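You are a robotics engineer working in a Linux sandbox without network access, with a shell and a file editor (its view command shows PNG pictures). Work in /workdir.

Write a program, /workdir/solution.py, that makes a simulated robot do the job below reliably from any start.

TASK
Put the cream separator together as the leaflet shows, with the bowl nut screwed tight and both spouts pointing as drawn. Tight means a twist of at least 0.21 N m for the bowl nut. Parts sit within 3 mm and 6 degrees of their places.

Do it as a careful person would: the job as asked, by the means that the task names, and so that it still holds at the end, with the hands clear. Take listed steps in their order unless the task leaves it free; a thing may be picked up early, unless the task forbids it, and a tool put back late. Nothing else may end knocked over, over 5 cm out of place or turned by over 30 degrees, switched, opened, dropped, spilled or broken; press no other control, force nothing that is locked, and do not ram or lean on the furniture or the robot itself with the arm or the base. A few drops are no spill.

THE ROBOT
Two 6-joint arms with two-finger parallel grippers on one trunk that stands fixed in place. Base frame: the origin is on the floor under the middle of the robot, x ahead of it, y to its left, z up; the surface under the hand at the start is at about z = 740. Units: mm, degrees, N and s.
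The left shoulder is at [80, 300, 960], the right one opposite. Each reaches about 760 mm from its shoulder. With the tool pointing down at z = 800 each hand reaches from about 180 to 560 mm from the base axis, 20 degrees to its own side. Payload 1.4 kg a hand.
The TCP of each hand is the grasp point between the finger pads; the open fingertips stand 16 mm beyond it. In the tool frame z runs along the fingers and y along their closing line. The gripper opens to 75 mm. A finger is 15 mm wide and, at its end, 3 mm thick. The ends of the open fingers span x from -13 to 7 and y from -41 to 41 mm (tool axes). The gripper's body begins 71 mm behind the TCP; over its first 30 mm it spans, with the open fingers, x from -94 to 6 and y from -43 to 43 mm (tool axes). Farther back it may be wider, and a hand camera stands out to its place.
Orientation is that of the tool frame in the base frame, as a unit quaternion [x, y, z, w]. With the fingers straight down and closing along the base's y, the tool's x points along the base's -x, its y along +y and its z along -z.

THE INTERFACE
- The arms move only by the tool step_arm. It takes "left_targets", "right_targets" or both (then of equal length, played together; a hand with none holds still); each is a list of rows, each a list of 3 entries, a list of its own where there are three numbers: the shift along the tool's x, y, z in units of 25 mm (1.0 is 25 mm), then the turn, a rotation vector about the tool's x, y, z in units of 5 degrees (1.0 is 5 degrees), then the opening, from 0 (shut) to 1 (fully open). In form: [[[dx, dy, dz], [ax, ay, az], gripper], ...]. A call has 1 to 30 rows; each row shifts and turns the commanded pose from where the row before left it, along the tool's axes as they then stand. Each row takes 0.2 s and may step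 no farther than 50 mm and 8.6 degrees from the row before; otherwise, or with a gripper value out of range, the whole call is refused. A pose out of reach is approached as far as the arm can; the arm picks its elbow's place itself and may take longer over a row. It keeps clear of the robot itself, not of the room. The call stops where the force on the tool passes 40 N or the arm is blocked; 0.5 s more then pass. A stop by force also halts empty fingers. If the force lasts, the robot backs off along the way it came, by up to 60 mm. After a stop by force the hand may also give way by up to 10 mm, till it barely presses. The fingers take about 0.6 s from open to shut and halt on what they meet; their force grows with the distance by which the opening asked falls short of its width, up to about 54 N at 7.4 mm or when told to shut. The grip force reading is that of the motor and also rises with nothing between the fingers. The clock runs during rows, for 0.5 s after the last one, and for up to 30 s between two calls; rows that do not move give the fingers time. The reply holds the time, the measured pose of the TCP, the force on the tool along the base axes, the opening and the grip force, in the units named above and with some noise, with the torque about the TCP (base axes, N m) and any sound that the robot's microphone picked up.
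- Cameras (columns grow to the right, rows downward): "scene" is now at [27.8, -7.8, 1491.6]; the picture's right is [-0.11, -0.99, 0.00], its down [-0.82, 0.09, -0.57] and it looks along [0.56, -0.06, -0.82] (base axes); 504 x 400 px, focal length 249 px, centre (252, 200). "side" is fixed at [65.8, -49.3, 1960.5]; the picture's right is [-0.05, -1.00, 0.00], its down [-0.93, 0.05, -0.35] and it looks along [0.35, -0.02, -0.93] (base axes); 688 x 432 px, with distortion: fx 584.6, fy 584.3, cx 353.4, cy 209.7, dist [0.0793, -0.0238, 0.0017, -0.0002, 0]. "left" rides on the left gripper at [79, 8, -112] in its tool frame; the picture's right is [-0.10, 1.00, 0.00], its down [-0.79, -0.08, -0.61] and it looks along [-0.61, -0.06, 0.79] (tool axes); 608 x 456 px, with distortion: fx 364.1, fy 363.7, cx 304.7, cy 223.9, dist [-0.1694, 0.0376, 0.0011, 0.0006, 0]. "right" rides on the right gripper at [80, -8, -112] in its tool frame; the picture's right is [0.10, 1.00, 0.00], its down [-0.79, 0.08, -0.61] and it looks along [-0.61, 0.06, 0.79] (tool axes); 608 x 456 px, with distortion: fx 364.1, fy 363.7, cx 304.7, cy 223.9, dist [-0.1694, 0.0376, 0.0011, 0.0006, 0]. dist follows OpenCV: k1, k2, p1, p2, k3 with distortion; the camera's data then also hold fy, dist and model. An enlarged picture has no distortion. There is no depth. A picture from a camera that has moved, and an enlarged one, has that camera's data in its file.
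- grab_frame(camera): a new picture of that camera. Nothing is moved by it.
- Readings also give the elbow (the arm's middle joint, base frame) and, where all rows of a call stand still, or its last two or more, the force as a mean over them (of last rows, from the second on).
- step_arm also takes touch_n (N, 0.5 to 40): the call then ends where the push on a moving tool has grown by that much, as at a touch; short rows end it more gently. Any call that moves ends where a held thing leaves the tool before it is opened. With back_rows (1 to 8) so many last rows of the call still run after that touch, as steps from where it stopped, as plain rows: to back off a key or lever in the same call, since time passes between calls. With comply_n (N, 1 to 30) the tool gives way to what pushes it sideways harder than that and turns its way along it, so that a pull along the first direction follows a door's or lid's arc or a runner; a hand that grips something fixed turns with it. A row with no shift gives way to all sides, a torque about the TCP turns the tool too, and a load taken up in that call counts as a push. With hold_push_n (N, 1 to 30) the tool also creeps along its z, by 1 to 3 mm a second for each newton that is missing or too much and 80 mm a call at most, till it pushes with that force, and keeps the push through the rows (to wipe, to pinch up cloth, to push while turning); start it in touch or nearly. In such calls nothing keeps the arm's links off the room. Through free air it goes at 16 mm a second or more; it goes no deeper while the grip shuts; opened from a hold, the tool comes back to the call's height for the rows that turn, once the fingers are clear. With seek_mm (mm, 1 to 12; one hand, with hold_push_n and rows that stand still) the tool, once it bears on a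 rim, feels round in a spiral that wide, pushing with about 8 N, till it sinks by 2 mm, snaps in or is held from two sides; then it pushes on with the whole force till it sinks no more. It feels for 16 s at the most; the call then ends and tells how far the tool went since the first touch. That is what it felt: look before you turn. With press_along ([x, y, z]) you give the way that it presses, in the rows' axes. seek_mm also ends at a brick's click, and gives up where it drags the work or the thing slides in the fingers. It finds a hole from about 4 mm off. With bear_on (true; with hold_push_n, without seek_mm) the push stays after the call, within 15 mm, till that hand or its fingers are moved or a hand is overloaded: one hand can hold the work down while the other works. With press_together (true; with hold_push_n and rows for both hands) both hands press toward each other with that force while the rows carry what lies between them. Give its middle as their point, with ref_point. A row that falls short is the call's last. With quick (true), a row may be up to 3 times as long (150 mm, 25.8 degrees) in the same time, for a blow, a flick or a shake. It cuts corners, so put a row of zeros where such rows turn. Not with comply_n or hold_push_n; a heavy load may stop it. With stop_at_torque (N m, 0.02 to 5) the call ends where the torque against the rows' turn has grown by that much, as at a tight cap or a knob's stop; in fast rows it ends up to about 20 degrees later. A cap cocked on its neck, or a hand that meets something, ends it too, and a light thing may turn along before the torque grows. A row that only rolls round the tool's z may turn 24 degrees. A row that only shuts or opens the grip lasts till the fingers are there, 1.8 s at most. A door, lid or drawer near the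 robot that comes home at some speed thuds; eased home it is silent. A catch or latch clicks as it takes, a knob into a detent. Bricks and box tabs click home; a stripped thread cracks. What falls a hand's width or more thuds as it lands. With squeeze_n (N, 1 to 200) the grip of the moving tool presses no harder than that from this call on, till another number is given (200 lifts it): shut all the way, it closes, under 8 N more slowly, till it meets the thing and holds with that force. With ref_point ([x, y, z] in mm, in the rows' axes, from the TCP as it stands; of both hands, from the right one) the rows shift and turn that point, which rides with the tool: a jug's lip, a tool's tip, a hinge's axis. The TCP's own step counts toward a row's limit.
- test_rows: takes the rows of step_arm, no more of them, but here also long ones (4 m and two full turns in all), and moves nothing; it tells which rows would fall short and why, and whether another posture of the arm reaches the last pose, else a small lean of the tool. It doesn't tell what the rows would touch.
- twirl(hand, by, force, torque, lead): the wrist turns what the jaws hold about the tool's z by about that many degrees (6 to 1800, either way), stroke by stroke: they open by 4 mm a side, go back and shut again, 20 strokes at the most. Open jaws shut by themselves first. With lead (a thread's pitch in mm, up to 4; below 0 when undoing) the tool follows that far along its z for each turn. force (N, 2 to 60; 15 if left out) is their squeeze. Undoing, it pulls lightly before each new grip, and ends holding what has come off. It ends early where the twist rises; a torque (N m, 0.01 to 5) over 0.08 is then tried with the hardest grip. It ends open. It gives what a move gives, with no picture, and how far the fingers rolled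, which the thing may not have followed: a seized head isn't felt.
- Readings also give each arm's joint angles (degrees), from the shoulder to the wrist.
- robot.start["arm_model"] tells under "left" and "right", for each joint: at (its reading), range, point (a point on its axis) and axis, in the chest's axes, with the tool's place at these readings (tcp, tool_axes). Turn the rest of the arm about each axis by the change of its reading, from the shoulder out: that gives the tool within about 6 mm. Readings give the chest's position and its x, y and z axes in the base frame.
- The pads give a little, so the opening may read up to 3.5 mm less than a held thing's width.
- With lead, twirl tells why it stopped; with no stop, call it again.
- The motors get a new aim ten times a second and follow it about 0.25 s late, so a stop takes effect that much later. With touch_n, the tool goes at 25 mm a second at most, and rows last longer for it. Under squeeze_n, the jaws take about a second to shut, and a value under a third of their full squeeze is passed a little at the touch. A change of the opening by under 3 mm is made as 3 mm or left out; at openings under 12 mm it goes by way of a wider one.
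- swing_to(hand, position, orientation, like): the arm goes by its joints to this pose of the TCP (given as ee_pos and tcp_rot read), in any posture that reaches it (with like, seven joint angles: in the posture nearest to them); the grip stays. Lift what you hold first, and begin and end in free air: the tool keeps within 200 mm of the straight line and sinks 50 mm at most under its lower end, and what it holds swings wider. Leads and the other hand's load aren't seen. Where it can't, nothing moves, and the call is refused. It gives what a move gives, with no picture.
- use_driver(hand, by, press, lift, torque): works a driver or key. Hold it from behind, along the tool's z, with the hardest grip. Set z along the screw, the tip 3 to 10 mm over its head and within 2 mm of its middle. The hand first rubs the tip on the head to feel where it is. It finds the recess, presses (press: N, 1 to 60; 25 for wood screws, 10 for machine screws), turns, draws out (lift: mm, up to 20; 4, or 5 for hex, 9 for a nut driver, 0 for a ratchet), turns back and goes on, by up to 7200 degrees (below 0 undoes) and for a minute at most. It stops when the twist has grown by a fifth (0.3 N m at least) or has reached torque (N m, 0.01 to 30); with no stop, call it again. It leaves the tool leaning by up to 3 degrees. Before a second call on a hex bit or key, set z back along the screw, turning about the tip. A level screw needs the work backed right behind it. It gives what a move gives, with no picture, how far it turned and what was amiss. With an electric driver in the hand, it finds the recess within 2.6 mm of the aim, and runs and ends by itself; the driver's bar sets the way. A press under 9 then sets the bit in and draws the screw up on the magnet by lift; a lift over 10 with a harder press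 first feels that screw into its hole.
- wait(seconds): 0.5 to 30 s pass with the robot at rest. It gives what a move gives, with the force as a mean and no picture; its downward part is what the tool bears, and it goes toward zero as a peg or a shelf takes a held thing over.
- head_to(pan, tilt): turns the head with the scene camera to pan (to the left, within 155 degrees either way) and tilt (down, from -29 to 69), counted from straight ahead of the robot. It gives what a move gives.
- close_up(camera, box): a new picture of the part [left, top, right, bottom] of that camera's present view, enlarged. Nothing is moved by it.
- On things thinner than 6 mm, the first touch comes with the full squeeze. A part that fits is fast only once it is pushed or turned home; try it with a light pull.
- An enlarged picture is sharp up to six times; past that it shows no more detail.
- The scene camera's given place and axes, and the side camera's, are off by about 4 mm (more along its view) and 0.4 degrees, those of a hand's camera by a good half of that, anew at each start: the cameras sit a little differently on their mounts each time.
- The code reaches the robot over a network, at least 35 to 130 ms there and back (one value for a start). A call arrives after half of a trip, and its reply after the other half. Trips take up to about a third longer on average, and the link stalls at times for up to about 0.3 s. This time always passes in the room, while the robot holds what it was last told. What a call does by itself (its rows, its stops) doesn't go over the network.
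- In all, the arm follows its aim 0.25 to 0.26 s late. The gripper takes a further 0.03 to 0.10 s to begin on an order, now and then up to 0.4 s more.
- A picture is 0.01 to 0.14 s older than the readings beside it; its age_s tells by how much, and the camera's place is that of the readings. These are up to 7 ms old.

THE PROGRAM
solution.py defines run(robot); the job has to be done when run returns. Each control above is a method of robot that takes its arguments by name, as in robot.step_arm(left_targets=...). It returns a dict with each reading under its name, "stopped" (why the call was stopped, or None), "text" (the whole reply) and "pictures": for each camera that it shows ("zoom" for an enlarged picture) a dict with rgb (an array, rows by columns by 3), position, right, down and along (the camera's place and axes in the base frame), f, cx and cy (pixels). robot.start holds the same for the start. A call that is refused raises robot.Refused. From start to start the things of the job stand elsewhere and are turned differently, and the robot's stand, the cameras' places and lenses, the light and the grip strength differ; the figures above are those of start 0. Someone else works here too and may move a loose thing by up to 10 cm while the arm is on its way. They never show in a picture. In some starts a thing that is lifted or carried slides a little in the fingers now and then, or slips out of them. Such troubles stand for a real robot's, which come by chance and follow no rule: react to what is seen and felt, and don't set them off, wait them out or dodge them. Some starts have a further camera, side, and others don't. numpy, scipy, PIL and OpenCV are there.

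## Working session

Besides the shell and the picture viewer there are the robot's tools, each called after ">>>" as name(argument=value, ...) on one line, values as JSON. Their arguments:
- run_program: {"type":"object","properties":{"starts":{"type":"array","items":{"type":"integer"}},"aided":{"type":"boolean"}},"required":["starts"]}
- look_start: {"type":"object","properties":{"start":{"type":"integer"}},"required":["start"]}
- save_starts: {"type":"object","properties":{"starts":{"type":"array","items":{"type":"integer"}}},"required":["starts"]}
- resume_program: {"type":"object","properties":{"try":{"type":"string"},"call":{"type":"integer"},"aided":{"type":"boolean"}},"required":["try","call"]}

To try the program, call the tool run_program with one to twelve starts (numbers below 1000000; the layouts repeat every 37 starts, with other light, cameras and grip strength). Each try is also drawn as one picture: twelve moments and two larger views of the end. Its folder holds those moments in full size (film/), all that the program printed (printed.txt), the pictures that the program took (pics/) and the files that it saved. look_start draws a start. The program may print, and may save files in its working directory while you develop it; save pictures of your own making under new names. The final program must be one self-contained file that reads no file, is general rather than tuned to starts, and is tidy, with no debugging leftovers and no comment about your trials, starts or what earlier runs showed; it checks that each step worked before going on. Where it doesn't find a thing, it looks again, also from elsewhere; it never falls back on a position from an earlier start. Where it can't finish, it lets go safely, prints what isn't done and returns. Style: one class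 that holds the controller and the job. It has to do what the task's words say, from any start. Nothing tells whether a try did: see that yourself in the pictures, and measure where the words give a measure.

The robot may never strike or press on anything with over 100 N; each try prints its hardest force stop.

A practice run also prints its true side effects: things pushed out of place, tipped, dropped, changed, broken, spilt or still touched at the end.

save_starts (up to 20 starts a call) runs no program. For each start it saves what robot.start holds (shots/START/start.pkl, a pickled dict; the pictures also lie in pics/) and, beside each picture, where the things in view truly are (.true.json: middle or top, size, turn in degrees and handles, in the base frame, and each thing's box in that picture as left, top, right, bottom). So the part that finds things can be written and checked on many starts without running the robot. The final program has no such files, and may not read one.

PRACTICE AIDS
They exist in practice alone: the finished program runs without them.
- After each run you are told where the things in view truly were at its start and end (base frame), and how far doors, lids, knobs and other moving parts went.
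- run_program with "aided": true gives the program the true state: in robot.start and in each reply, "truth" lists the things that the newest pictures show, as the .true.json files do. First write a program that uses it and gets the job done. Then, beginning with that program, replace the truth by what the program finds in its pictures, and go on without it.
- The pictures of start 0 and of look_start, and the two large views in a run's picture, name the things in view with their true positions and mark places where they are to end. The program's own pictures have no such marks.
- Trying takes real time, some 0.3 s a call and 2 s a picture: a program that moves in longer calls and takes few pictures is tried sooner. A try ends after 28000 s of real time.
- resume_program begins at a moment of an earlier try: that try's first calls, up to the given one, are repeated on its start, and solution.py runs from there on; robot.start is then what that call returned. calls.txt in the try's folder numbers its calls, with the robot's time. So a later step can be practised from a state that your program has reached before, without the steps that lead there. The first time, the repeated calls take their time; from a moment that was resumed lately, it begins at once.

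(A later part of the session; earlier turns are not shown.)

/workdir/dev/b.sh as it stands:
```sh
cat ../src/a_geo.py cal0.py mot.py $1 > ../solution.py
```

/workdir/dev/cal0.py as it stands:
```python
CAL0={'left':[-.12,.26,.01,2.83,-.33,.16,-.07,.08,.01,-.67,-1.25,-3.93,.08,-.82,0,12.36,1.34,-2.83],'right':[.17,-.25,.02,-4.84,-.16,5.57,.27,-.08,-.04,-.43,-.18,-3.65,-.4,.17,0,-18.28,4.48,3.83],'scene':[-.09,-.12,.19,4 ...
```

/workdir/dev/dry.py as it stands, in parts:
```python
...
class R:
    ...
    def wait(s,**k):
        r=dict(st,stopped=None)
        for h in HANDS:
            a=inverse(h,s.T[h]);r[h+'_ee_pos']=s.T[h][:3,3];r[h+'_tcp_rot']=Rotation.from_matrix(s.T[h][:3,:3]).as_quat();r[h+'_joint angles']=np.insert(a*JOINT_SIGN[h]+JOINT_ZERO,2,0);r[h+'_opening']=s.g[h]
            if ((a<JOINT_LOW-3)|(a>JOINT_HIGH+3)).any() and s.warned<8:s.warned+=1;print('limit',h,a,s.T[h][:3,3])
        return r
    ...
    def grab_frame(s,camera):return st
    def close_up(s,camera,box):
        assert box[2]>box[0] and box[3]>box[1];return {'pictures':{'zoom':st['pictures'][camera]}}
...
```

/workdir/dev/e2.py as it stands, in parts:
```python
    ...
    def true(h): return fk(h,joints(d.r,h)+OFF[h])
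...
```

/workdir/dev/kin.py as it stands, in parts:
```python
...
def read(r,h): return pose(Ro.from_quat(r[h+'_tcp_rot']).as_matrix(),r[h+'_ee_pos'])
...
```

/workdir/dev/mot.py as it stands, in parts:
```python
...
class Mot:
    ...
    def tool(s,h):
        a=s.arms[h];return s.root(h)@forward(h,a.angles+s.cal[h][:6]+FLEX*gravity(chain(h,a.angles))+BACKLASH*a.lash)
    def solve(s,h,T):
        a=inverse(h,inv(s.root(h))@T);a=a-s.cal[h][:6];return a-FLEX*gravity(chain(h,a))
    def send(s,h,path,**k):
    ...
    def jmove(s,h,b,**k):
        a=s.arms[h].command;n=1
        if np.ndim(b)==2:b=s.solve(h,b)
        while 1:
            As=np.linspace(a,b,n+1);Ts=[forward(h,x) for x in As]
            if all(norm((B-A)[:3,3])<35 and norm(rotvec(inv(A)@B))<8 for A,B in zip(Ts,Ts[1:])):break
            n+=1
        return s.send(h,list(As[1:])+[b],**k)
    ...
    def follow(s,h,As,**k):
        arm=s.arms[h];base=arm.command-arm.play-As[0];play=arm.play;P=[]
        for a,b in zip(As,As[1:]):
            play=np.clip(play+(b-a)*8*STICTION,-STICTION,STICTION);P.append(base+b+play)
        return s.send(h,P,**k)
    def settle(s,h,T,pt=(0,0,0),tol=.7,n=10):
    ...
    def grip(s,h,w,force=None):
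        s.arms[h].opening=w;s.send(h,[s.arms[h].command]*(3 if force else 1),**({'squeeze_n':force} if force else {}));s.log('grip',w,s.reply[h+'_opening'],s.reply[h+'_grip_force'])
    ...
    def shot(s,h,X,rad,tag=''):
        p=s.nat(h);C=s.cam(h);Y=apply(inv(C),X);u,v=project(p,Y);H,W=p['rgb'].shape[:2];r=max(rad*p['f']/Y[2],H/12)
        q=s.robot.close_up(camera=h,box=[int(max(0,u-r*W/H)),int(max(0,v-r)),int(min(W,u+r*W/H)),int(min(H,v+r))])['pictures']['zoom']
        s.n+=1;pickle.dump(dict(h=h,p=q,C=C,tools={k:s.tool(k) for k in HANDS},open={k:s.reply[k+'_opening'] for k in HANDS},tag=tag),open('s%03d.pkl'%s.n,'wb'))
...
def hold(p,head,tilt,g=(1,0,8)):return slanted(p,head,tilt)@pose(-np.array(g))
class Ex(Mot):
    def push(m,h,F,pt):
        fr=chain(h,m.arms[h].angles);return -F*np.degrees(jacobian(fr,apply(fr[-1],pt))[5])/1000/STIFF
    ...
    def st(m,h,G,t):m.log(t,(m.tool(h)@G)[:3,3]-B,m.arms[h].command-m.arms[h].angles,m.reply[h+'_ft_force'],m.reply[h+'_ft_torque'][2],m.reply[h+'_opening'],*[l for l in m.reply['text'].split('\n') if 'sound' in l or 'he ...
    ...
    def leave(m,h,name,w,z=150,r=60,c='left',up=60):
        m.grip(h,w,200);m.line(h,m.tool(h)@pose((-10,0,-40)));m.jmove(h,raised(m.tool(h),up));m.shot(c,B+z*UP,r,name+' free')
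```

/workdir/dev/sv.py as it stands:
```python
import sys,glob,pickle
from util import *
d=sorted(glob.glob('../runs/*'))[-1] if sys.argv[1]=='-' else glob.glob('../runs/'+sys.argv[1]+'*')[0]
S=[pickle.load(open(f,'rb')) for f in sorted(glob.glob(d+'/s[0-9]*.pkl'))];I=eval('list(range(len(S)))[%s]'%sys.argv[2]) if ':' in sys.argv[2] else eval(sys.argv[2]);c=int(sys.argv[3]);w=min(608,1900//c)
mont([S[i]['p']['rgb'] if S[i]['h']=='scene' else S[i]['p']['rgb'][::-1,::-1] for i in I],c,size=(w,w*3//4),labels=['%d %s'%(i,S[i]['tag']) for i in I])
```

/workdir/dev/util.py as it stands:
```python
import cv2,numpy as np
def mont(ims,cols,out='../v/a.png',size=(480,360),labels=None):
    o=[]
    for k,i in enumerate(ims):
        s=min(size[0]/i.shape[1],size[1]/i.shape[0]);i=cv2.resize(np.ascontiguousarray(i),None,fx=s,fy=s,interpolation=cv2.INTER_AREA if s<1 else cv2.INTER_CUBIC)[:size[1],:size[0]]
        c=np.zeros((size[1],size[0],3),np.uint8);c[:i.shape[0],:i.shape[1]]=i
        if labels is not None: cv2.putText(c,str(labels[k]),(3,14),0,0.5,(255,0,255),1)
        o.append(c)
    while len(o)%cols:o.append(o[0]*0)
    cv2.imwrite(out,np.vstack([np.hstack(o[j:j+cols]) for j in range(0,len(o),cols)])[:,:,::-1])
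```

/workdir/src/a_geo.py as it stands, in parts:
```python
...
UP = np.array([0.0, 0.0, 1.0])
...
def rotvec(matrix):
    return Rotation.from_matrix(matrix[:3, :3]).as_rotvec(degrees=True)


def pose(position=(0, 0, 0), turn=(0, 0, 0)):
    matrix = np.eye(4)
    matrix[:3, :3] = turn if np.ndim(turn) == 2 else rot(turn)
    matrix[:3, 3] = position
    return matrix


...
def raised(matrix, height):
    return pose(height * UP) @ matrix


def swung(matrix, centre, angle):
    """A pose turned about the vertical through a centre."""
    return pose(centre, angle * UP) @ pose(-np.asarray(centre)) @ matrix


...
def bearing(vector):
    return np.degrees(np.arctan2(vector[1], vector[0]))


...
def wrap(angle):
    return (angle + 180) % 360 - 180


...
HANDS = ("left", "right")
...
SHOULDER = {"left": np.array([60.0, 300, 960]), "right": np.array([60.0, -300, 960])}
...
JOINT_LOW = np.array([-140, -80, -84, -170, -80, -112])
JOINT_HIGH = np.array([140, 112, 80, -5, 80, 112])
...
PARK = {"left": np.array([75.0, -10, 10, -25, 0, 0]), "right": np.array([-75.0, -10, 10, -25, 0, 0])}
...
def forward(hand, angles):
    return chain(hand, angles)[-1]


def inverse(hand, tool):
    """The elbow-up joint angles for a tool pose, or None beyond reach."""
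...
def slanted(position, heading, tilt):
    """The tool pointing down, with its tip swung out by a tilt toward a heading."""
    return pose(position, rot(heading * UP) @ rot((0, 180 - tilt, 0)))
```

View /workdir/v/a.png

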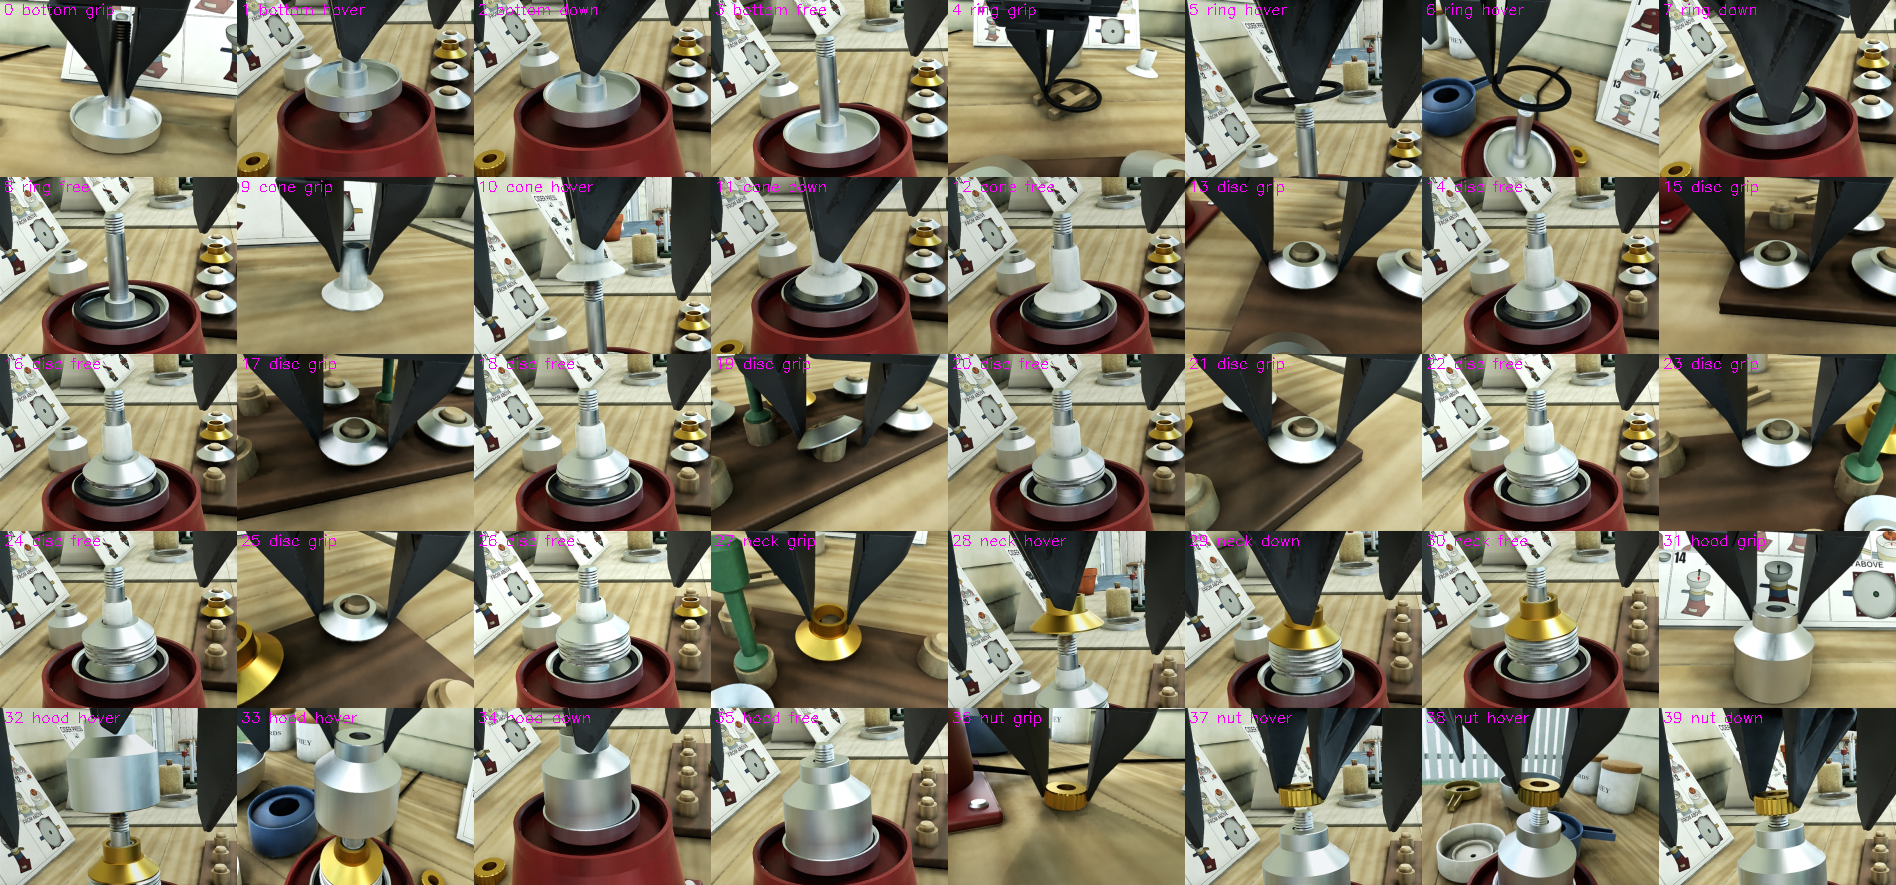

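```bash
cd /workdir/dev; grep -B3 -A5 '72 N' $(ls -d ../runs/* | tail -1)/log.txt | cut -c1-200;  grep settle $(ls -d ../runs/* | tail -1)/log.txt | awk 'NF>9'; tail -3 ../runs/011*/calls.txt
```

```text
--- disc
settle right 1.9/-5.0/0.4 1.2/-0.5/0.1
settle right 12.2/-12.0/2.8 16.8/-10.4/3.8 19.6/-9.3/4.6 18.9/-8.7/4.5 16.6/-6.9/4.0 16.9/-7.3/4.1 16.9/-7.3/4.1 16.9/-7.2/4.1 17.1/-7.2/4.2 17.1/-7.2/4.2 17.1/-7.2/4.2
STOP stopped in row 1 (right hand): the force on the tool passed its limit at 72 N (the readings are from after the stop); the commanded pose is now the measured one
grip 0 47.5 0.2
STOP stopped in row 4 (right hand): the held thing left the tool; the commanded pose is now the measured one
settle right 1.2/-4.0/0.3 1.9/-3.5/0.7 2.3/-3.4/0.8 2.9/-3.4/0.9 3.3/-3.4/1.0 3.3/-3.2/1.0 3.3/-3.0/1.1 3.1/-2.7/1.2 3.0/-2.9/0.9 2.8/-2.8/0.9 2.8/-2.8/0.8
STOP stopped in row 14 (right hand): the force on the tool passed its limit at 61 N (the readings are from after the stop); the commanded pose is now the measured one
133.5 [  9.06  11.15 143.59] [0. 0. 0. 0. 0. 0.] [-0.3, 0.8, 0.3] 0.0 0.0
settle right 1.5/-2.1/0.3 1.0/2.2/0.3 0.2/2.0/0.4 0.4/1.6/0.4 0.4/1.2/0.3 0.4/-2.1/0.5 0.7/-1.3/0.4 0.9/0.2/0.2 0.6/0.4/0.3
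settle right 0.8/-1.0/0.3 1.2/1.0/0.2 2.0/-1.1/0.6 1.2/-0.3/0.4 1.5/2.2/0.4 0.7/-1.6/0.3 0.8/-0.8/0.2 0.3/0.2/0.1
settle right 12.2/-12.0/2.8 16.8/-10.4/3.8 19.6/-9.3/4.6 18.9/-8.7/4.5 16.6/-6.9/4.0 16.9/-7.3/4.1 16.9/-7.3/4.1 16.9/-7.2/4.1 17.1/-7.2/4.2 17.1/-7.2/4.2 17.1/-7.2/4.2
settle right 1.2/-4.0/0.3 1.9/-3.5/0.7 2.3/-3.4/0.8 2.9/-3.4/0.9 3.3/-3.4/1.0 3.3/-3.2/1.0 3.3/-3.0/1.1 3.1/-2.7/1.2 3.0/-2.9/0.9 2.8/-2.8/0.9 2.8/-2.8/0.8
settle right 1.5/-2.9/0.8 1.4/1.7/0.1 2.0/-0.8/0.2 1.3/-0.4/0.1 1.8/1.4/0.4 1.4/0.9/0.3 1.8/-0.4/0.2 1.2/-0.6/0.1 1.2/-0.5/0.2 3.0/1.2/0.4 0.2/-0.9/0.2
settle right 2.5/0.1/0.3 2.1/0.0/0.2 1.9/0.1/0.1 1.0/-0.5/0.5 1.7/-0.3/0.5 1.4/1.3/0.3 0.6/1.3/0.2 0.7/0.1/0.4 0.6/-0.3/0.5
settle right 1.5/-0.2/0.3 1.1/1.2/0.2 1.0/0.8/0.2 0.8/1.0/0.2 0.8/1.7/0.4 2.8/2.0/0.6 0.7/0.6/0.2 0.8/0.7/0.2 0.7/0.7/0.2
346 438.2 s step_arm
347 439.2 s step_arm
348 439.2 s close_up
```

```bash
cd /workdir/dev; cat > e6.py <<'E'
def run(robot):
    m=Ex(robot);h='right';g=(3,0,11);hd=bearing(B-SHOULDER[h]);m.arms[h].opening=0
    G=inv(m.tool(h))@pose(B+185.3*UP);z=185.3
    for k in range(20):
        m.send(h,[m.arms[h].command+m.push(h,2,g)])
        for j in range(2):
            A=m.tool(h);m.follow(h,[m.solve(h,raised(swung(A,B,-u),-u/180)) for u in range(0,51,5)]);m.st(h,G,'%d turn %.1f'%(k,wrap(bearing(m.tool(h)[:3,2])-hd)))
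        z=(m.tool(h)@G)[2,3]-740;tq=m.reply[h+'_ft_torque'][2]
        m.grip(h,46,200);m.shot('left',B+185*UP,30,'%d'%k)
        if abs(tq)>.4:break
        T=hold(B+(z+7)*UP,hd+50,38,g)
        m.follow(h,[m.solve(h,swung(m.tool(h),B,u)) for u in np.linspace(0,wrap(hd+50-bearing(m.tool(h)[:3,2])),15)]);m.settle(h,T,g);m.grip(h,0,25)
    m.leave(h,'nut',46,185,30)
E
sh b.sh e6.py
```

```text
(no output)
```

>>> resume_program(try="011_start0", call=347, aided=true)

```text
start 0: the program crashed; ended at 753 s after 210 calls; force stops 2, the hardest at 72 N; side effects: sep nut is still touched; picture: runs/012_start0/film.png
truly, at the start (base frame, mm): bowl bottom middle [608.0, -280.0, 780.0], turned 97.0 degrees; rubber ring middle [480.0, -379.0, 751.0], turned -68.0 degrees; distributor cone middle [558.0, -528.0, 759.0], turned 40.0 degrees; cone disc middle [301.0, -315.0, 768.0], turned -92.0 degrees; cone disc middle [298.0, -397.0, 768.0], turned -92.0 degrees; cone disc middle [295.0, -479.0, 768.0], turned -92.0 degrees; cone disc middle [292.0, -561.0, 768.0], turned -92.0 degrees; cone disc middle [383.0, -318.0, 768.0], turned -92.0 degrees; cone disc middle [380.0, -400.0, 768.0], turned -92.0 degrees; cone disc middle [374.0, -564.0, 768.0], turned -92.0 degrees; necked disc middle [377.0, -482.0, 773.0], turned -92.0 degrees; bowl hood middle [604.0, -399.0, 769.0], turned -117.0 degrees; milk spout middle [571.0, 56.0, 769.0], turned -14.0 degrees; cream spout middle [348.0, 353.0, 757.0], turned -100.0 degrees; float chamber middle [393.0, 67.0, 761.0], turned -179.0 degrees; float middle [293.0, -104.0, 753.0], turned -144.0 degrees
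truly, at the end (base frame, mm): bowl bottom middle [457.0, -113.0, 888.0], turned 154.0 degrees; rubber ring middle [451.0, -119.0, 856.0], turned -16.0 degrees; distributor cone middle [456.0, -114.0, 885.0], turned 101.0 degrees; cone disc middle [454.0, -117.0, 875.0], turned -56.0 degrees; cone disc middle [455.0, -116.0, 877.0], turned -56.0 degrees; cone disc middle [298.0, -442.0, 757.0], turned -2.0 degrees; cone disc middle [456.0, -115.0, 880.0], turned -21.0 degrees; cone disc middle [454.0, -118.0, 872.0], turned -53.0 degrees; cone disc middle [456.0, -115.0, 883.0], turned -45.0 degrees; cone disc middle [456.0, -115.0, 886.0], turned -21.0 degrees; necked disc middle [458.0, -113.0, 894.0], turned -72.0 degrees; bowl hood middle [456.0, -114.0, 887.0], turned -72.0 degrees; milk spout middle [571.0, 56.0, 769.0], turned -14.0 degrees; cream spout middle [348.0, 353.0, 757.0], turned -100.0 degrees; float chamber middle [393.0, 67.0, 761.0], turned -179.0 degrees; float middle [293.0, -104.0, 753.0], turned -144.0 degrees
Traceback (most recent call last):
  File "solution.py", line 275, in run
    m.follow(h,[m.solve(h,swung(m.tool(h),B,u)) for u in np.linspace(0,wrap(hd+50-bearing(m.tool(h)[:3,2])),15)]);m.settle(h,T,g);m.grip(h,0,25)
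                                                                                                                  ~~~~~~~~^^^^^^^
  File "solution.py", line 224, in settle
    d=best[1];s.send(h,[arm.command+.8*d+(d!=0)*(np.sign(d)*STICTION-arm.play)])
              ~~~~~~^^^^^^^^^^^^^^^^^^^^^^^^^^^^^^^^^^^^^^^^^^^^^^^^^^^^^^^^^^^^
  File "solution.py", line 190, in send
    s.reply=s.robot.step_arm(**{h+'_targets':rows},**k);arm.command=np.array(a)
            ~~~~~~~~~~~~~~~~^^^^^^^^^^^^^^^^^^^^^^^^^^^
Refused: row 1 steps farther than a row can; nothing moved
```

```bash
cd /workdir/dev; grep -v 'settle\|grip' $(ls -d ../runs/* | tail -1)/log.txt; python sv.py - : 7
```

```text
0 turn -4.7 [  0.91  -0.82 184.87] [ 0.49 -0.15 -0.05  1.03 -1.82 -0.45] [-0.9, -0.6, 1.4] 0.07 30.6
0 turn -54.5 [  0.24  -0.71 185.07] [ 0.16  1.13 -1.06  2.01 -1.13 -0.84] [-2.5, -1.7, 1.8] 0.07 30.6
1 turn -0.1 [ -0.72  -2.03 184.61] [ 0.23 -1.27 -0.06  1.14 -1.84 -0.3 ] [0.7, 0.5, 1.5] 0.09 31.0
1 turn -49.7 [ -0.92  -0.15 185.06] [ 0.15 -0.08 -0.79  1.97 -1.66 -0.47] [-1.6, -0.1, -1.0] 0.06 31.0
2 turn 0.8 [  0.4   -2.2  186.41] [ 0.29 -1.12 -0.54  1.25 -1.78 -0.28] [-1.1, 0.7, 0.9] 0.06 31.0
2 turn -48.4 [ -0.49  -1.12 186.88] [ 0.34  0.21 -1.41  2.21 -1.98 -0.55] [-0.5, -1.1, 0.1] 0.06 31.0
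3 turn 1.1 [  0.28  -3.33 186.68] [ 0.36 -1.01 -0.5   2.01 -2.16 -0.52] [-0.4, 0.3, 1.2] 0.09 30.2
3 turn -48.4 [ -0.95  -1.75 187.51] [ 0.36  0.19 -1.13  2.8  -2.1  -0.59] [0.2, 0.4, 0.8] 0.09 30.2
4 turn 0.8 [ -1.53  -1.94 189.01] [ 0.17 -1.33 -0.3   1.09 -1.51 -0.2 ] [0.0, -0.3, -0.3] 0.06 30.2
4 turn -48.4 [ -2.28   0.1  189.21] [ 0.23  0.17 -1.46  2.17 -1.76 -0.59] [-1.3, -1.5, 0.2] 0.06 30.2
5 turn 0.8 [ -1.3   -1.68 189.9 ] [ 0.39 -0.67  0.03  1.07 -1.9  -0.6 ] [0.4, -0.4, 2.7] 0.05 30.2
5 turn -49.0 [ -1.46  -0.51 190.19] [ 0.38  0.59 -0.81  1.85 -1.71 -0.94] [-2.8, -1.6, 0.3] 0.09 30.2
6 turn 0.3 [  0.38  -2.77 188.54] [ 0.43 -0.89  0.12  0.76 -2.12 -0.35] [-2.1, -0.9, 2.3] 0.04 31.0
6 turn -48.6 [ -1.18   0.52 189.25] [ 0.14  0.52 -0.91  2.04 -2.05 -0.62] [-0.1, -1.0, 0.3] 0.07 31.0
7 turn 0.6 [  0.29  -1.59 188.1 ] [ 0.16 -0.79  0.08  1.46 -2.02 -0.38] [0.4, 0.5, 2.3] 0.1 31.0
7 turn -49.0 [  0.11  -2.16 188.34] [ 0.2   0.71 -1.23  2.83 -1.71 -0.78] [-1.6, -0.7, 1.8] 0.03 31.0
8 turn 1.2 [  0.17  -1.1  188.59] [ 0.16 -1.56 -0.37  0.91 -2.07 -0.16] [0.0, -0.3, 0.3] 0.03 29.9
8 turn -48.0 [ -0.11  -0.35 188.83] [ 0.2  -0.27 -1.2   1.8  -2.32 -0.72] [-0.9, -2.4, -0.6] 0.06 29.9
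9 turn 0.5 [ -0.04  -2.03 188.51] [ 0.2  -1.44  0.01  0.97 -1.88 -0.32] [1.0, 1.3, 2.5] 0.06 29.9
9 turn -48.7 [ -1.11  -0.79 189.05] [ 0.19 -0.03 -0.97  1.97 -1.99 -0.84] [-0.6, -1.1, -0.4] 0.07 29.9
10 turn 0.5 [ -1.11  -3.24 188.12] [ 0.34 -1.41 -0.01  0.54 -1.52 -0.41] [1.5, 0.7, 0.3] 0.04 0.0
10 turn -49.0 [ -3.2   -1.34 189.58] [ 0.29  0.2  -1.1   1.43 -1.38 -0.54] [-2.4, -1.7, -0.5] 0.03 0.0
11 turn 0.1 [ -1.45  -4.54 188.83] [ 0.09 -1.18 -0.33  0.83 -1.1  -0.09] [0.3, 0.1, -0.4] 0.05 0.0
11 turn -49.3 [ -3.92  -2.39 188.07] [ 0.35  0.01 -1.14  1.56 -1.57 -0.55] [-1.9, -2.5, -1.6] 0.03 0.0
12 turn -0.7 [  5.12  -4.98 189.74] [ 0.28 -1.11  0.02  1.7  -1.77 -0.22] [-0.5, 0.0, -0.2] 0.05 0.0
12 turn -50.3 [  0.12  -7.04 190.26] [ 0.25  0.2  -0.84  2.55 -1.67 -0.56] [-2.0, -1.4, -0.5] 0.02 0.0
13 turn -0.7 [ -1.73  -3.44 188.36] [ 0.27 -1.31 -0.29  0.98 -1.32 -0.23] [1.1, 0.0, 0.4] 0.04 0.0
13 turn -50.4 [ -3.85  -1.6  189.19] [ 0.39 -0.05 -0.85  1.26 -1.51 -0.68] [-2.5, -2.0, -1.1] 0.04 0.0
14 turn 0.7 [ -0.12  -3.55 189.66] [ 0.25 -1.18 -0.31  0.81 -1.25 -0.15] [-0.3, -1.1, -1.0] 0.03 0.0
14 turn -48.7 [ -2.94  -1.3  190.86] [ 0.16  0.17 -0.99  1.35 -1.33 -0.43] [-2.6, -2.5, -1.3] 0.05 0.0
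15 turn 0.3 [ -2.43  -1.23 184.35] [ 0.36 -1.07 -0.51  1.01 -1.38 -0.37] [-0.5, -1.7, -0.5] 0.05 0.0
15 turn -49.3 [ -1.82   2.19 184.5 ] [ 0.28 -0.04 -0.96  1.52 -1.4  -0.59] [-2.6, -1.6, -0.2] 0.02 0.0
16 turn 0.0 [  2.72  -1.93 183.72] [ 0.11  0.58  1.6   2.57 -2.35 -0.07] [-0.3, -0.7, 5.6] 0.03 0.0
16 turn -50.8 [  3.27  -5.12 184.56] [-0.24  1.69  0.63  3.93 -0.49 -0.3 ] [-2.0, 0.5, 5.2] -0.01 0.0
17 turn -7.7 [ 21.06  -9.1  181.54] [ 0.11  2.73  3.69 10.14 -0.77 -0.61] [-0.6, -0.8, 12.5] 0.06 0.0
17 turn -61.9 [  1.79 -30.95 183.12] [-0.59  3.5   3.37  8.35  2.86 -0.66] [-0.7, 1.4, 13.7] 0.03 0.0
```

View /workdir/v/a.png

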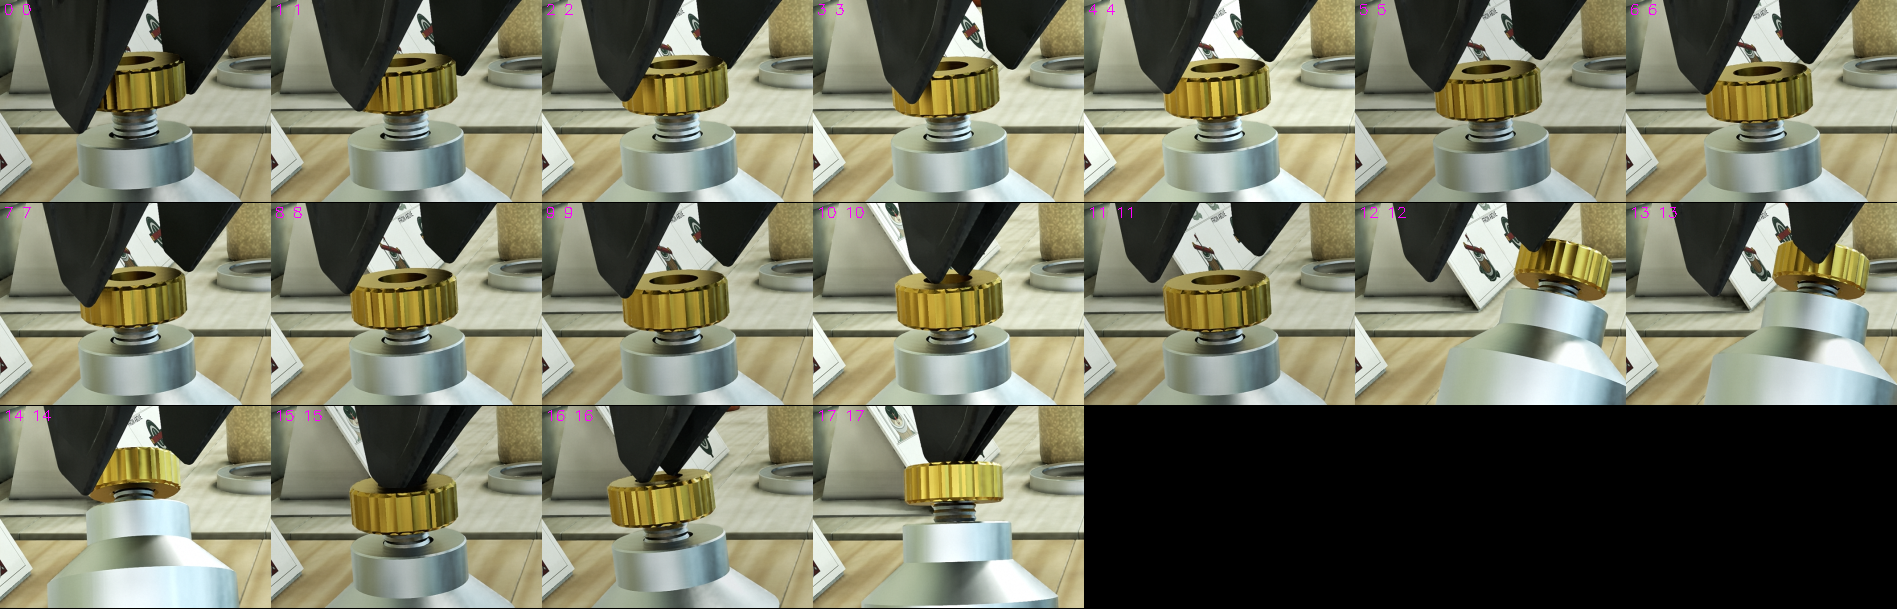

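```bash
cd /workdir/runs; ls -l --time-style=full-iso 011*/s001.pkl 011*/s040.pkl 012*/s001.pkl 012*/s018.pkl ../dev/e5.py ../dev/e6.py | awk '{print $7,$9}'
```

```text
05:43:21.730787325 ../dev/e5.py
05:54:20.307822400 ../dev/e6.py
05:44:00.518908254 011_start0/s001.pkl
05:51:43.649176200 011_start0/s040.pkl
06:04:15.706397201 012_start0/s001.pkl
06:25:25.400119320 012_start0/s018.pkl
```

```bash
cd /workdir/dev; cat > e6.py <<'E'
def run(robot):
    m=Ex(robot);h='right';g=(3,0,11);hd=bearing(B-SHOULDER[h]);arm=m.arms[h];arm.opening=0
    G=inv(hold(B+7*UP,0,38,g))@pose(B);z=184.5
    def at(u):return hold(B+(z+7+(u-55)/180)*UP,hd+u,38,g)
    def st(t):m.st(h,G,'%s %.1f'%(t,wrap(bearing(m.tool(h)[:3,2])-hd)));return m.reply[h+'_ft_torque'][2]
    def sweep(a,b,n):
        As=np.array([m.solve(h,at(u)) for u in np.linspace(a,b,n)]);As[0]=arm.angles;m.follow(h,As)
    def back():
        m.grip(h,48,200)
        while m.reply[h+'_opening']<44:m.grip(h,48)
        sweep(wrap(bearing(m.tool(h)[:3,2])-hd),55,20);m.settle(h,at(55),g,1.2,4)
    for k in range(18):
        sweep(45 if k==0 else 55,-55,19);tq=st(k)
        z=181.7 if k==0 else z-.6
        back()
        if k%3==0 or tq>.18:m.shot('left',B+180*UP,30,'%d'%k)
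        if tq>.18:break
    m.grip(h,0,22);st('gripped');c=arm.command.copy()
    for u in range(2,30,2):
        A=m.solve(h,at(55-u))-m.solve(h,at(55));m.send(h,[c+A]);st('tight %d'%u)
    m.shot('left',B+180*UP,30,'tight');m.shot('right',B+180*UP,30,'tight')
    m.leave(h,'nut',46,180,30)
E
sh b.sh e6.py
```

```text
(no output)
```

>>> resume_program(try="011_start0", call=347, aided=true)

```text
start 0: the program ran to its end; ended at 661 s after 122 calls; force stops 0; side effects: none; picture: runs/013_start0/film.png
truly, at the start (base frame, mm): bowl bottom middle [608.0, -280.0, 780.0], turned 97.0 degrees; rubber ring middle [480.0, -379.0, 751.0], turned -68.0 degrees; distributor cone middle [558.0, -528.0, 759.0], turned 40.0 degrees; cone disc middle [301.0, -315.0, 768.0], turned -92.0 degrees; cone disc middle [298.0, -397.0, 768.0], turned -92.0 degrees; cone disc middle [295.0, -479.0, 768.0], turned -92.0 degrees; cone disc middle [292.0, -561.0, 768.0], turned -92.0 degrees; cone disc middle [383.0, -318.0, 768.0], turned -92.0 degrees; cone disc middle [380.0, -400.0, 768.0], turned -92.0 degrees; cone disc middle [374.0, -564.0, 768.0], turned -92.0 degrees; necked disc middle [377.0, -482.0, 773.0], turned -92.0 degrees; bowl hood middle [604.0, -399.0, 769.0], turned -117.0 degrees; milk spout middle [571.0, 56.0, 769.0], turned -14.0 degrees; cream spout middle [348.0, 353.0, 757.0], turned -100.0 degrees; float chamber middle [393.0, 67.0, 761.0], turned -179.0 degrees; float middle [293.0, -104.0, 753.0], turned -144.0 degrees
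truly, at the end (base frame, mm): bowl bottom middle [450.0, -120.0, 886.0], turned 143.0 degrees; cone disc middle [298.0, -442.0, 757.0], turned -2.0 degrees; bowl hood middle [450.0, -119.0, 884.0], turned -93.0 degrees; milk spout middle [571.0, 56.0, 769.0], turned -14.0 degrees; cream spout middle [348.0, 353.0, 757.0], turned -100.0 degrees; float chamber middle [393.0, 67.0, 761.0], turned -179.0 degrees; float middle [293.0, -104.0, 753.0], turned -144.0 degrees; milk tank middle [545.0, 262.0, 782.0], turned 161.0 degrees; tank stopper middle [335.0, -441.0, 801.0], turned -94.0 degrees; bowl nut middle [450.0, -120.0, 931.0], turned 143.0 degrees; ring rest middle [485.0, -377.0, 744.0], turned -57.0 degrees; drying board middle [336.0, -441.0, 759.0], turned -92.0 degrees
```

```bash
cd /workdir/dev; grep -v 'settle\|grip ' $(ls -d ../runs/* | tail -1)/log.txt; python sv.py - : 5
```

```text
0 -54.4 [  3.32  -2.21 185.1 ] [ 0.29  0.82 -0.7   1.29  0.01 -1.08] [-2.5, -1.8, 2.2] 0.06 30.6
1 -54.2 [  2.81  -3.01 183.91] [ 0.46  0.07 -1.38  1.78 -1.43 -0.57] [-1.3, -2.9, 0.4] 0.04 47.5
2 -53.9 [  1.22  -1.54 184.69] [ 0.39  0.18 -1.27  1.6  -1.47 -0.75] [-1.7, -2.6, -0.7] 0.0 47.5
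3 -54.2 [  1.21  -1.83 182.62] [ 0.37  0.41 -1.74  1.96 -1.27 -0.48] [-0.4, -1.4, 0.1] 0.03 47.5
4 -53.9 [  0.94  -1.83 182.44] [ 0.54  0.24 -1.4   1.76 -1.54 -0.77] [-3.1, -1.7, 0.2] 0.03 47.5
5 -53.6 [  0.72  -0.58 179.98] [ 0.45  0.31 -1.47  1.62 -1.57 -0.65] [-1.6, -2.2, 0.3] 0.04 47.5
6 -53.4 [  2.54  -1.67 181.22] [ 0.46  0.4  -1.72  1.92 -1.33 -0.89] [-0.6, -1.6, -0.3] 0.03 47.5
7 -54.0 [  0.46  -1.19 181.78] [ 0.32  0.16 -1.09  1.14 -1.23 -0.47] [-2.3, -1.2, -0.6] 0.02 47.5
8 -53.5 [  2.53   0.45 179.61] [ 0.35  0.54 -1.65  1.64 -1.28 -0.52] [-2.1, -2.0, -0.8] 0.03 47.5
9 -53.8 [  0.86  -0.26 177.98] [ 0.32  0.58 -1.44  1.46 -1.5  -0.73] [-1.3, -2.0, -0.6] 0.06 47.5
10 -53.7 [  1.28  -0.26 179.93] [ 0.28  0.36 -1.19  1.21 -1.38 -0.54] [-1.6, -1.7, -0.1] 0.06 47.5
11 -54.0 [  1.16  -1.64 177.52] [ 0.38  0.66 -1.55  1.26 -1.37 -0.58] [-2.1, -2.2, -1.3] 0.04 47.5
12 -53.8 [  1.56   0.03 176.69] [ 0.34  0.57 -1.49  1.28 -1.52 -0.48] [-2.0, -1.9, -0.4] 0.04 47.5
13 -54.0 [  0.41  -1.61 175.97] [ 0.4   0.66 -1.44  1.34 -1.59 -0.67] [-1.9, -2.3, -1.3] 0.05 47.5
14 -53.9 [  1.37  -0.86 177.42] [ 0.19  0.7  -1.51  1.23 -1.19 -0.44] [-1.0, -2.6, -1.2] 0.03 47.5
15 -53.7 [  2.06  -0.95 176.85] [ 0.38  0.6  -1.33  1.01 -1.48 -0.48] [-1.2, -1.2, -1.2] -0.01 47.5
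16 -53.7 [  1.32  -0.39 174.52] [ 0.27  0.67 -1.36  1.24 -1.33 -0.78] [-1.5, -2.3, -0.8] 0.03 47.5
17 -53.8 [  0.6   -0.92 173.98] [ 0.28  0.84 -1.66  1.24 -1.32 -0.5 ] [-3.1, -1.7, -1.2] 0.03 47.5
gripped 54.9 [  0.96   0.06 175.19] [-0.28 -0.6  -1.11  0.29 -0.41  0.02] [0.2, 0.0, 0.6] 0.02 31.3
tight 2 53.6 [  0.98   0.24 175.29] [-0.18 -0.89 -0.69 -0.21 -0.82 -0.32] [1.3, -0.8, 0.4] 0.0 31.3
tight 4 52.0 [  1.1   -0.15 175.38] [ 0.03 -1.03 -0.5  -0.46 -1.17 -0.55] [1.6, -0.4, 0.5] 0.07 31.3
tight 6 50.0 [  1.21  -0.36 175.69] [ 0.05 -0.95 -0.6  -0.33 -1.39 -0.37] [3.0, 0.8, 0.4] 0.07 31.3
tight 8 48.3 [  1.22  -0.62 175.75] [ 0.14 -0.96 -0.63 -0.33 -1.73 -0.54] [1.9, 0.0, 0.2] 0.09 31.3
tight 10 46.1 [  1.39  -1.14 175.72] [ 0.02 -0.97 -0.53 -0.46 -1.42 -0.48] [1.7, 0.0, 1.1] 0.07 31.3
tight 12 44.2 [  1.39  -1.11 175.91] [ 0.08 -0.95 -0.53 -0.44 -1.57 -0.38] [1.8, 0.5, 1.7] 0.05 31.3
tight 14 42.6 [  1.76  -1.78 175.83] [ 0.27 -1.09 -0.36 -0.63 -1.86 -0.59] [1.9, 0.8, 0.7] 0.1 31.3
tight 16 40.7 [  1.3   -1.46 175.44] [ 0.24 -1.03 -0.52 -0.52 -1.93 -0.64] [-0.1, 0.1, 0.2] 0.07 31.3
tight 18 38.8 [  1.7   -1.19 175.57] [ 0.12 -1.29  0.01 -1.01 -1.7  -0.63] [1.0, 0.4, 0.8] 0.05 31.3
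tight 20 36.5 [  1.54  -1.24 175.64] [ 0.09 -1.09 -0.28 -0.67 -1.53 -0.15] [1.9, -0.4, 0.7] 0.07 31.3
tight 22 34.7 [  1.55  -1.4  175.64] [ 0.21 -1.07 -0.35 -0.62 -1.78 -0.29] [1.1, 0.2, -0.2] 0.07 31.3
tight 24 32.6 [  1.39  -1.2  175.54] [ 0.14 -1.   -0.44 -0.53 -1.67 -0.21] [1.1, 0.5, 0.1] 0.03 31.3
tight 26 30.7 [  1.69  -1.17 175.5 ] [ 0.18 -1.04 -0.4  -0.5  -1.78 -0.24] [0.4, 0.1, -0.7] 0.01 31.3
tight 28 28.5 [  1.67  -1.23 175.63] [ 0.15 -0.95 -0.49 -0.41 -1.64 -0.12] [1.5, 0.0, -0.1] 0.08 31.3
```

```bash
cd /workdir/dev; python - <<'E'
s=open('e6.py').read()
s=s.replace("        sweep(45 if","        m.grip(h,0,14);sweep(45 if").replace("range(2,30,2)","range(3,34,3)")
open('e6.py','w').write(s)
E
sh b.sh e6.py
```

```text
(no output)
```

>>> resume_program(try="011_start0", call=347, aided=true)

```text
start 0: the program ran to its end; ended at 702 s after 134 calls; force stops 0; side effects: none; picture: runs/014_start0/film.png
truly, at the start (base frame, mm): bowl bottom middle [608.0, -280.0, 780.0], turned 97.0 degrees; rubber ring middle [480.0, -379.0, 751.0], turned -68.0 degrees; distributor cone middle [558.0, -528.0, 759.0], turned 40.0 degrees; cone disc middle [301.0, -315.0, 768.0], turned -92.0 degrees; cone disc middle [298.0, -397.0, 768.0], turned -92.0 degrees; cone disc middle [295.0, -479.0, 768.0], turned -92.0 degrees; cone disc middle [292.0, -561.0, 768.0], turned -92.0 degrees; cone disc middle [383.0, -318.0, 768.0], turned -92.0 degrees; cone disc middle [380.0, -400.0, 768.0], turned -92.0 degrees; cone disc middle [374.0, -564.0, 768.0], turned -92.0 degrees; necked disc middle [377.0, -482.0, 773.0], turned -92.0 degrees; bowl hood middle [604.0, -399.0, 769.0], turned -117.0 degrees; milk spout middle [571.0,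 56.0, 769.0], turned -14.0 degrees; cream spout middle [348.0, 353.0, 757.0], turned -100.0 degrees; float chamber middle [393.0, 67.0, 761.0], turned -179.0 degrees; float middle [293.0, -104.0, 753.0], turned -144.0 degrees
truly, at the end (base frame, mm): bowl bottom middle [450.0, -120.0, 886.0], turned 142.0 degrees; cone disc middle [298.0, -442.0, 757.0], turned -2.0 degrees; bowl hood middle [449.0, -120.0, 884.0], turned -123.0 degrees; milk spout middle [571.0, 56.0, 769.0], turned -14.0 degrees; cream spout middle [348.0, 353.0, 757.0], turned -100.0 degrees; float chamber middle [393.0, 67.0, 761.0], turned -179.0 degrees; float middle [293.0, -104.0, 753.0], turned -144.0 degrees; milk tank middle [545.0, 262.0, 782.0], turned 161.0 degrees; tank stopper middle [335.0, -441.0, 801.0], turned -94.0 degrees; bowl nut middle [450.0, -120.0, 920.0], turned 85.0 degrees; ring rest middle [485.0, -377.0, 744.0], turned -57.0 degrees; drying board middle [336.0, -441.0, 759.0], turned -92.0 degrees
```

```bash
cd /workdir/dev; grep -v 'settle\|grip ' $(ls -d ../runs/* | tail -1)/log.txt; python sv.py - : 5
```

```text
0 -54.3 [  3.08  -2.03 185.14] [ 0.21  0.91 -0.86  1.44  0.11 -1.17] [-2.9, -1.7, 1.0] 0.07 31.0
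1 -53.9 [  0.95  -1.38 182.6 ] [ 0.24  0.26 -1.3   2.04 -1.48 -0.99] [-0.2, -0.7, 0.1] 0.02 31.7
2 -53.7 [  0.52   0.08 180.39] [ 0.35 -0.12 -1.48  1.34 -2.03 -0.8 ] [-2.0, -1.1, 0.3] 0.05 31.0
3 -53.7 [  0.8   -0.34 182.94] [ 0.24  0.28 -0.82  1.21 -1.46 -1.01] [-3.2, -2.5, 1.0] 0.03 31.0
4 -54.1 [  1.1   -0.62 182.92] [ 0.18  0.36 -0.63  0.92 -1.1  -0.77] [-2.9, -1.4, -0.5] 0.06 31.7
5 -53.7 [  0.4   -0.69 179.36] [ 0.43  0.09 -0.98  1.62 -1.92 -1.15] [0.1, -1.5, -0.7] 0.03 30.6
6 -54.3 [ -0.03  -0.7  178.18] [ 0.33  0.14 -1.18  1.4  -1.71 -0.68] [-2.0, -2.5, -0.5] 0.07 31.3
7 -53.5 [  0.47   0.32 177.04] [ 0.25  0.01 -1.28  1.59 -2.16 -0.93] [-1.5, -1.3, -0.3] 0.05 31.3
8 -54.3 [  1.5   -0.96 176.98] [ 0.19 -0.27 -0.92  1.57 -1.52 -0.77] [-2.4, -2.6, -0.6] 0.07 30.6
9 -54.1 [  0.43  -0.49 177.11] [ 0.19 -0.04 -0.73  0.98 -1.59 -0.64] [-2.8, -1.8, -0.1] 0.04 31.7
10 -53.5 [  0.1    0.05 176.98] [ 0.22  0.21 -1.41  1.59 -1.82 -1.03] [-1.9, -2.6, -0.1] 0.08 31.0
11 -53.9 [  0.52  -0.42 176.18] [ 0.19  0.15 -0.84  1.13 -1.43 -1.03] [-2.9, -1.5, 0.3] 0.04 30.6
12 -53.8 [  0.34  -1.13 175.94] [ 0.27  0.06 -1.06  1.19 -1.74 -0.86] [-0.7, -0.6, -0.2] 0.06 31.7
13 -54.3 [ -0.57   0.88 175.23] [ 0.18  0.04 -0.85  0.48 -1.53 -0.35] [-2.5, -1.8, 0.2] 0.02 31.0
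14 -53.5 [  0.2   -0.65 173.28] [ 0.08  0.31 -1.17  1.42 -1.71 -0.93] [-0.8, -1.3, 0.1] 0.04 31.0
15 -53.9 [  0.54  -0.53 173.6 ] [ 0.09  0.39 -0.81  1.43 -1.73 -0.67] [-1.8, -0.3, 0.3] 0.06 31.7
16 -53.9 [  0.59  -1.3  171.65] [ 0.32  0.04 -0.78  1.21 -1.82 -1.1 ] [-1.7, -2.2, 0.1] 0.09 30.6
17 -54.3 [  0.59   0.25 172.37] [ 0.02  0.06 -0.14  0.54 -1.56 -0.57] [-2.8, -1.2, 0.5] 0.06 31.3
gripped 54.9 [  0.33  -0.08 173.93] [-0.17 -1.37 -0.38  0.39 -0.45  0.07] [-1.7, -0.9, -1.2] 0.0 31.0
tight 3 52.7 [ -0.03   0.1  173.8 ] [-0.06 -1.55 -0.21  0.12 -1.01 -0.23] [2.8, 0.4, 0.3] 0.06 31.0
tight 6 50.1 [  0.14  -0.3  173.76] [ 0.07 -1.66 -0.11 -0.06 -1.49 -0.64] [3.0, 0.6, 0.1] 0.06 31.0
tight 9 47.4 [  0.52  -0.77 173.98] [ 0.18 -1.7  -0.06 -0.08 -1.83 -0.78] [2.4, 0.3, -0.5] 0.05 31.0
tight 12 44.0 [  0.61  -0.78 174.01] [ 0.13 -1.55 -0.27  0.25 -1.63 -0.27] [1.8, 1.0, -0.4] 0.03 31.0
tight 15 41.0 [  0.85  -1.11 174.44] [ 0.19 -1.54 -0.17  0.16 -1.64 -0.27] [3.4, 0.4, 0.3] 0.04 31.0
tight 18 38.4 [  0.79  -0.9  174.19] [ 0.09 -1.8   0.3  -0.41 -1.54 -0.52] [0.9, -0.3, -0.6] 0.04 31.0
tight 21 35.1 [  0.58  -1.17 173.78] [ 0.13 -1.51 -0.29  0.21 -1.55 -0.47] [1.7, 0.7, 0.1] 0.05 31.0
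tight 24 32.6 [  0.49  -0.83 174.06] [ 0.12 -1.74  0.21 -0.37 -1.7  -0.63] [1.7, 0.8, -0.3] 0.05 31.0
tight 27 29.1 [  0.46  -0.99 174.11] [ 0.04 -1.53 -0.08 -0.03 -1.36 -0.25] [2.7, 1.2, -0.1] 0.07 31.0
tight 30 26.7 [  0.79  -1.1  174.2 ] [ 0.21 -1.74  0.28 -0.41 -1.8  -0.61] [0.9, 0.1, -0.6] 0.07 31.0
tight 33 23.6 [  0.68  -0.85 174.28] [ 0.13 -1.7   0.27 -0.38 -1.66 -0.45] [2.2, 1.5, 0.7] 0.09 31.0
```

```bash
cd /workdir/dev; cat > e7.py <<'E'
def run(robot):
    m=Ex(robot);h='right';rng=np.random.default_rng(0);out=[]
    for k in HANDS:m.jmove(k,PARK[k])
    F=[]
    for k in HANDS:
        for w in (75,50,30,12):
            m.grip(k,w,200)
            for box in (None,[150,130,460,362],[190,150,310,240],[300,150,420,240]):
                p=robot.grab_frame(camera=k)['pictures'][k] if box is None else robot.close_up(camera=k,box=box)['pictures']['zoom']
                F.append((k,m.reply[k+'_opening'],box,p))
    pickle.dump(F,open('fing.pkl','wb'))
    m.jmove(h,slanted((330,-280,1000),0,20))
    while len(out)<500:
        P=np.array([rng.uniform(170,330),rng.uniform(-620,50),760]);hd=bearing(P-SHOULDER[h])+rng.uniform(-100,100);t=rng.uniform(-25,45);T=slanted(P,hd,t)
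        As=[inverse(h,raised(T,z)) for z in (0,220)]
        if any(a is None or (a<JOINT_LOW).any() or (a>JOINT_HIGH).any() for a in As):continue
        D=inv(forward(h,m.arms[h].command))@raised(T,220);g=float(rng.choice([.5,.85]))
        r=robot.test_rows(right_targets=[[(D[:3,3]/25).tolist(),(rotvec(D)/5).tolist(),g]]+[[(-T[2,:3]*.8).tolist(),[0,0,0],g]]*11);out.append((T,g,r['text']))
    pickle.dump(out,open('out.pkl','wb'));print(robot.wait(seconds=.5)['time_s'],m.reply['time_s'])
E
sh b.sh e7.py; python - <<'E'
import json,numpy as np
o=[];r=[]
for s in range(37):
    T=json.load(open(f'/workdir/shots/{s}/pics/000_scene.true.json'))['things'] if 0 else None
import glob
for s in range(37):
    T=json.load(open(glob.glob(f'/workdir/shots/{s}/pics/*scene.true.json')[0]))['things']
    D=np.array([t['centre'] for t in T if t['name']=='cone disc']);o.append((int(D[:,0].min()),s))
    for t in T:
        c=np.array(t['centre'][:2])
        if 'spout' in t['name']:c=c-33*np.array([np.cos(np.radians(t['yaw'])),np.sin(np.radians(t['yaw']))])
        d=min(np.hypot(*(c-[60,y])) for y in(300,-300))
        if d>630:r.append((int(d),t['name'],s))
        if c[0]<270 and 'disc' not in t['name']:print(s,t['name'],c.round(),end='; ')
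print();print(sorted(o));print(sorted(r))
E
```

```text
4 cream spout [206. 332.]; 4 float [229. -73.]; 7 cream spout [263. 419.]; 7 float [266. -42.]; 9 float [267.  11.]; 10 cream spout [267. 462.]; 14 float [266. -92.]; 21 cream spout [264. 360.]; 28 float [229. -57.]; 
[(202, 4), (243, 7), (250, 9), (252, 11), (252, 26), (252, 35), (253, 6), (253, 22), (254, 10), (255, 17), (260, 32), (261, 5), (261, 20), (267, 21), (274, 13), (283, 29), (285, 12), (286, 28), (292, 0), (298, 31), (299, 27), (299, 30), (303, 3), (305, 8), (307, 2), (307, 33), (314, 23), (318, 19), (322, 25), (324, 15), (324, 36), (327, 14), (327, 34), (329, 1), (330, 24), (334, 16), (340, 18)]
[(638, 'bowl bottom', 13), (638, 'milk spout', 16), (642, 'milk spout', 33), (643, 'float', 36), (660, 'milk spout', 29), (663, 'milk spout', 2), (667, 'bowl hood', 23), (669, 'milk spout', 18), (673, 'bowl hood', 26), (679, 'bowl hood', 24), (681, 'milk spout', 19), (685, 'bowl hood', 1), (708, 'milk spout', 8), (729, 'bowl hood', 2)]
```

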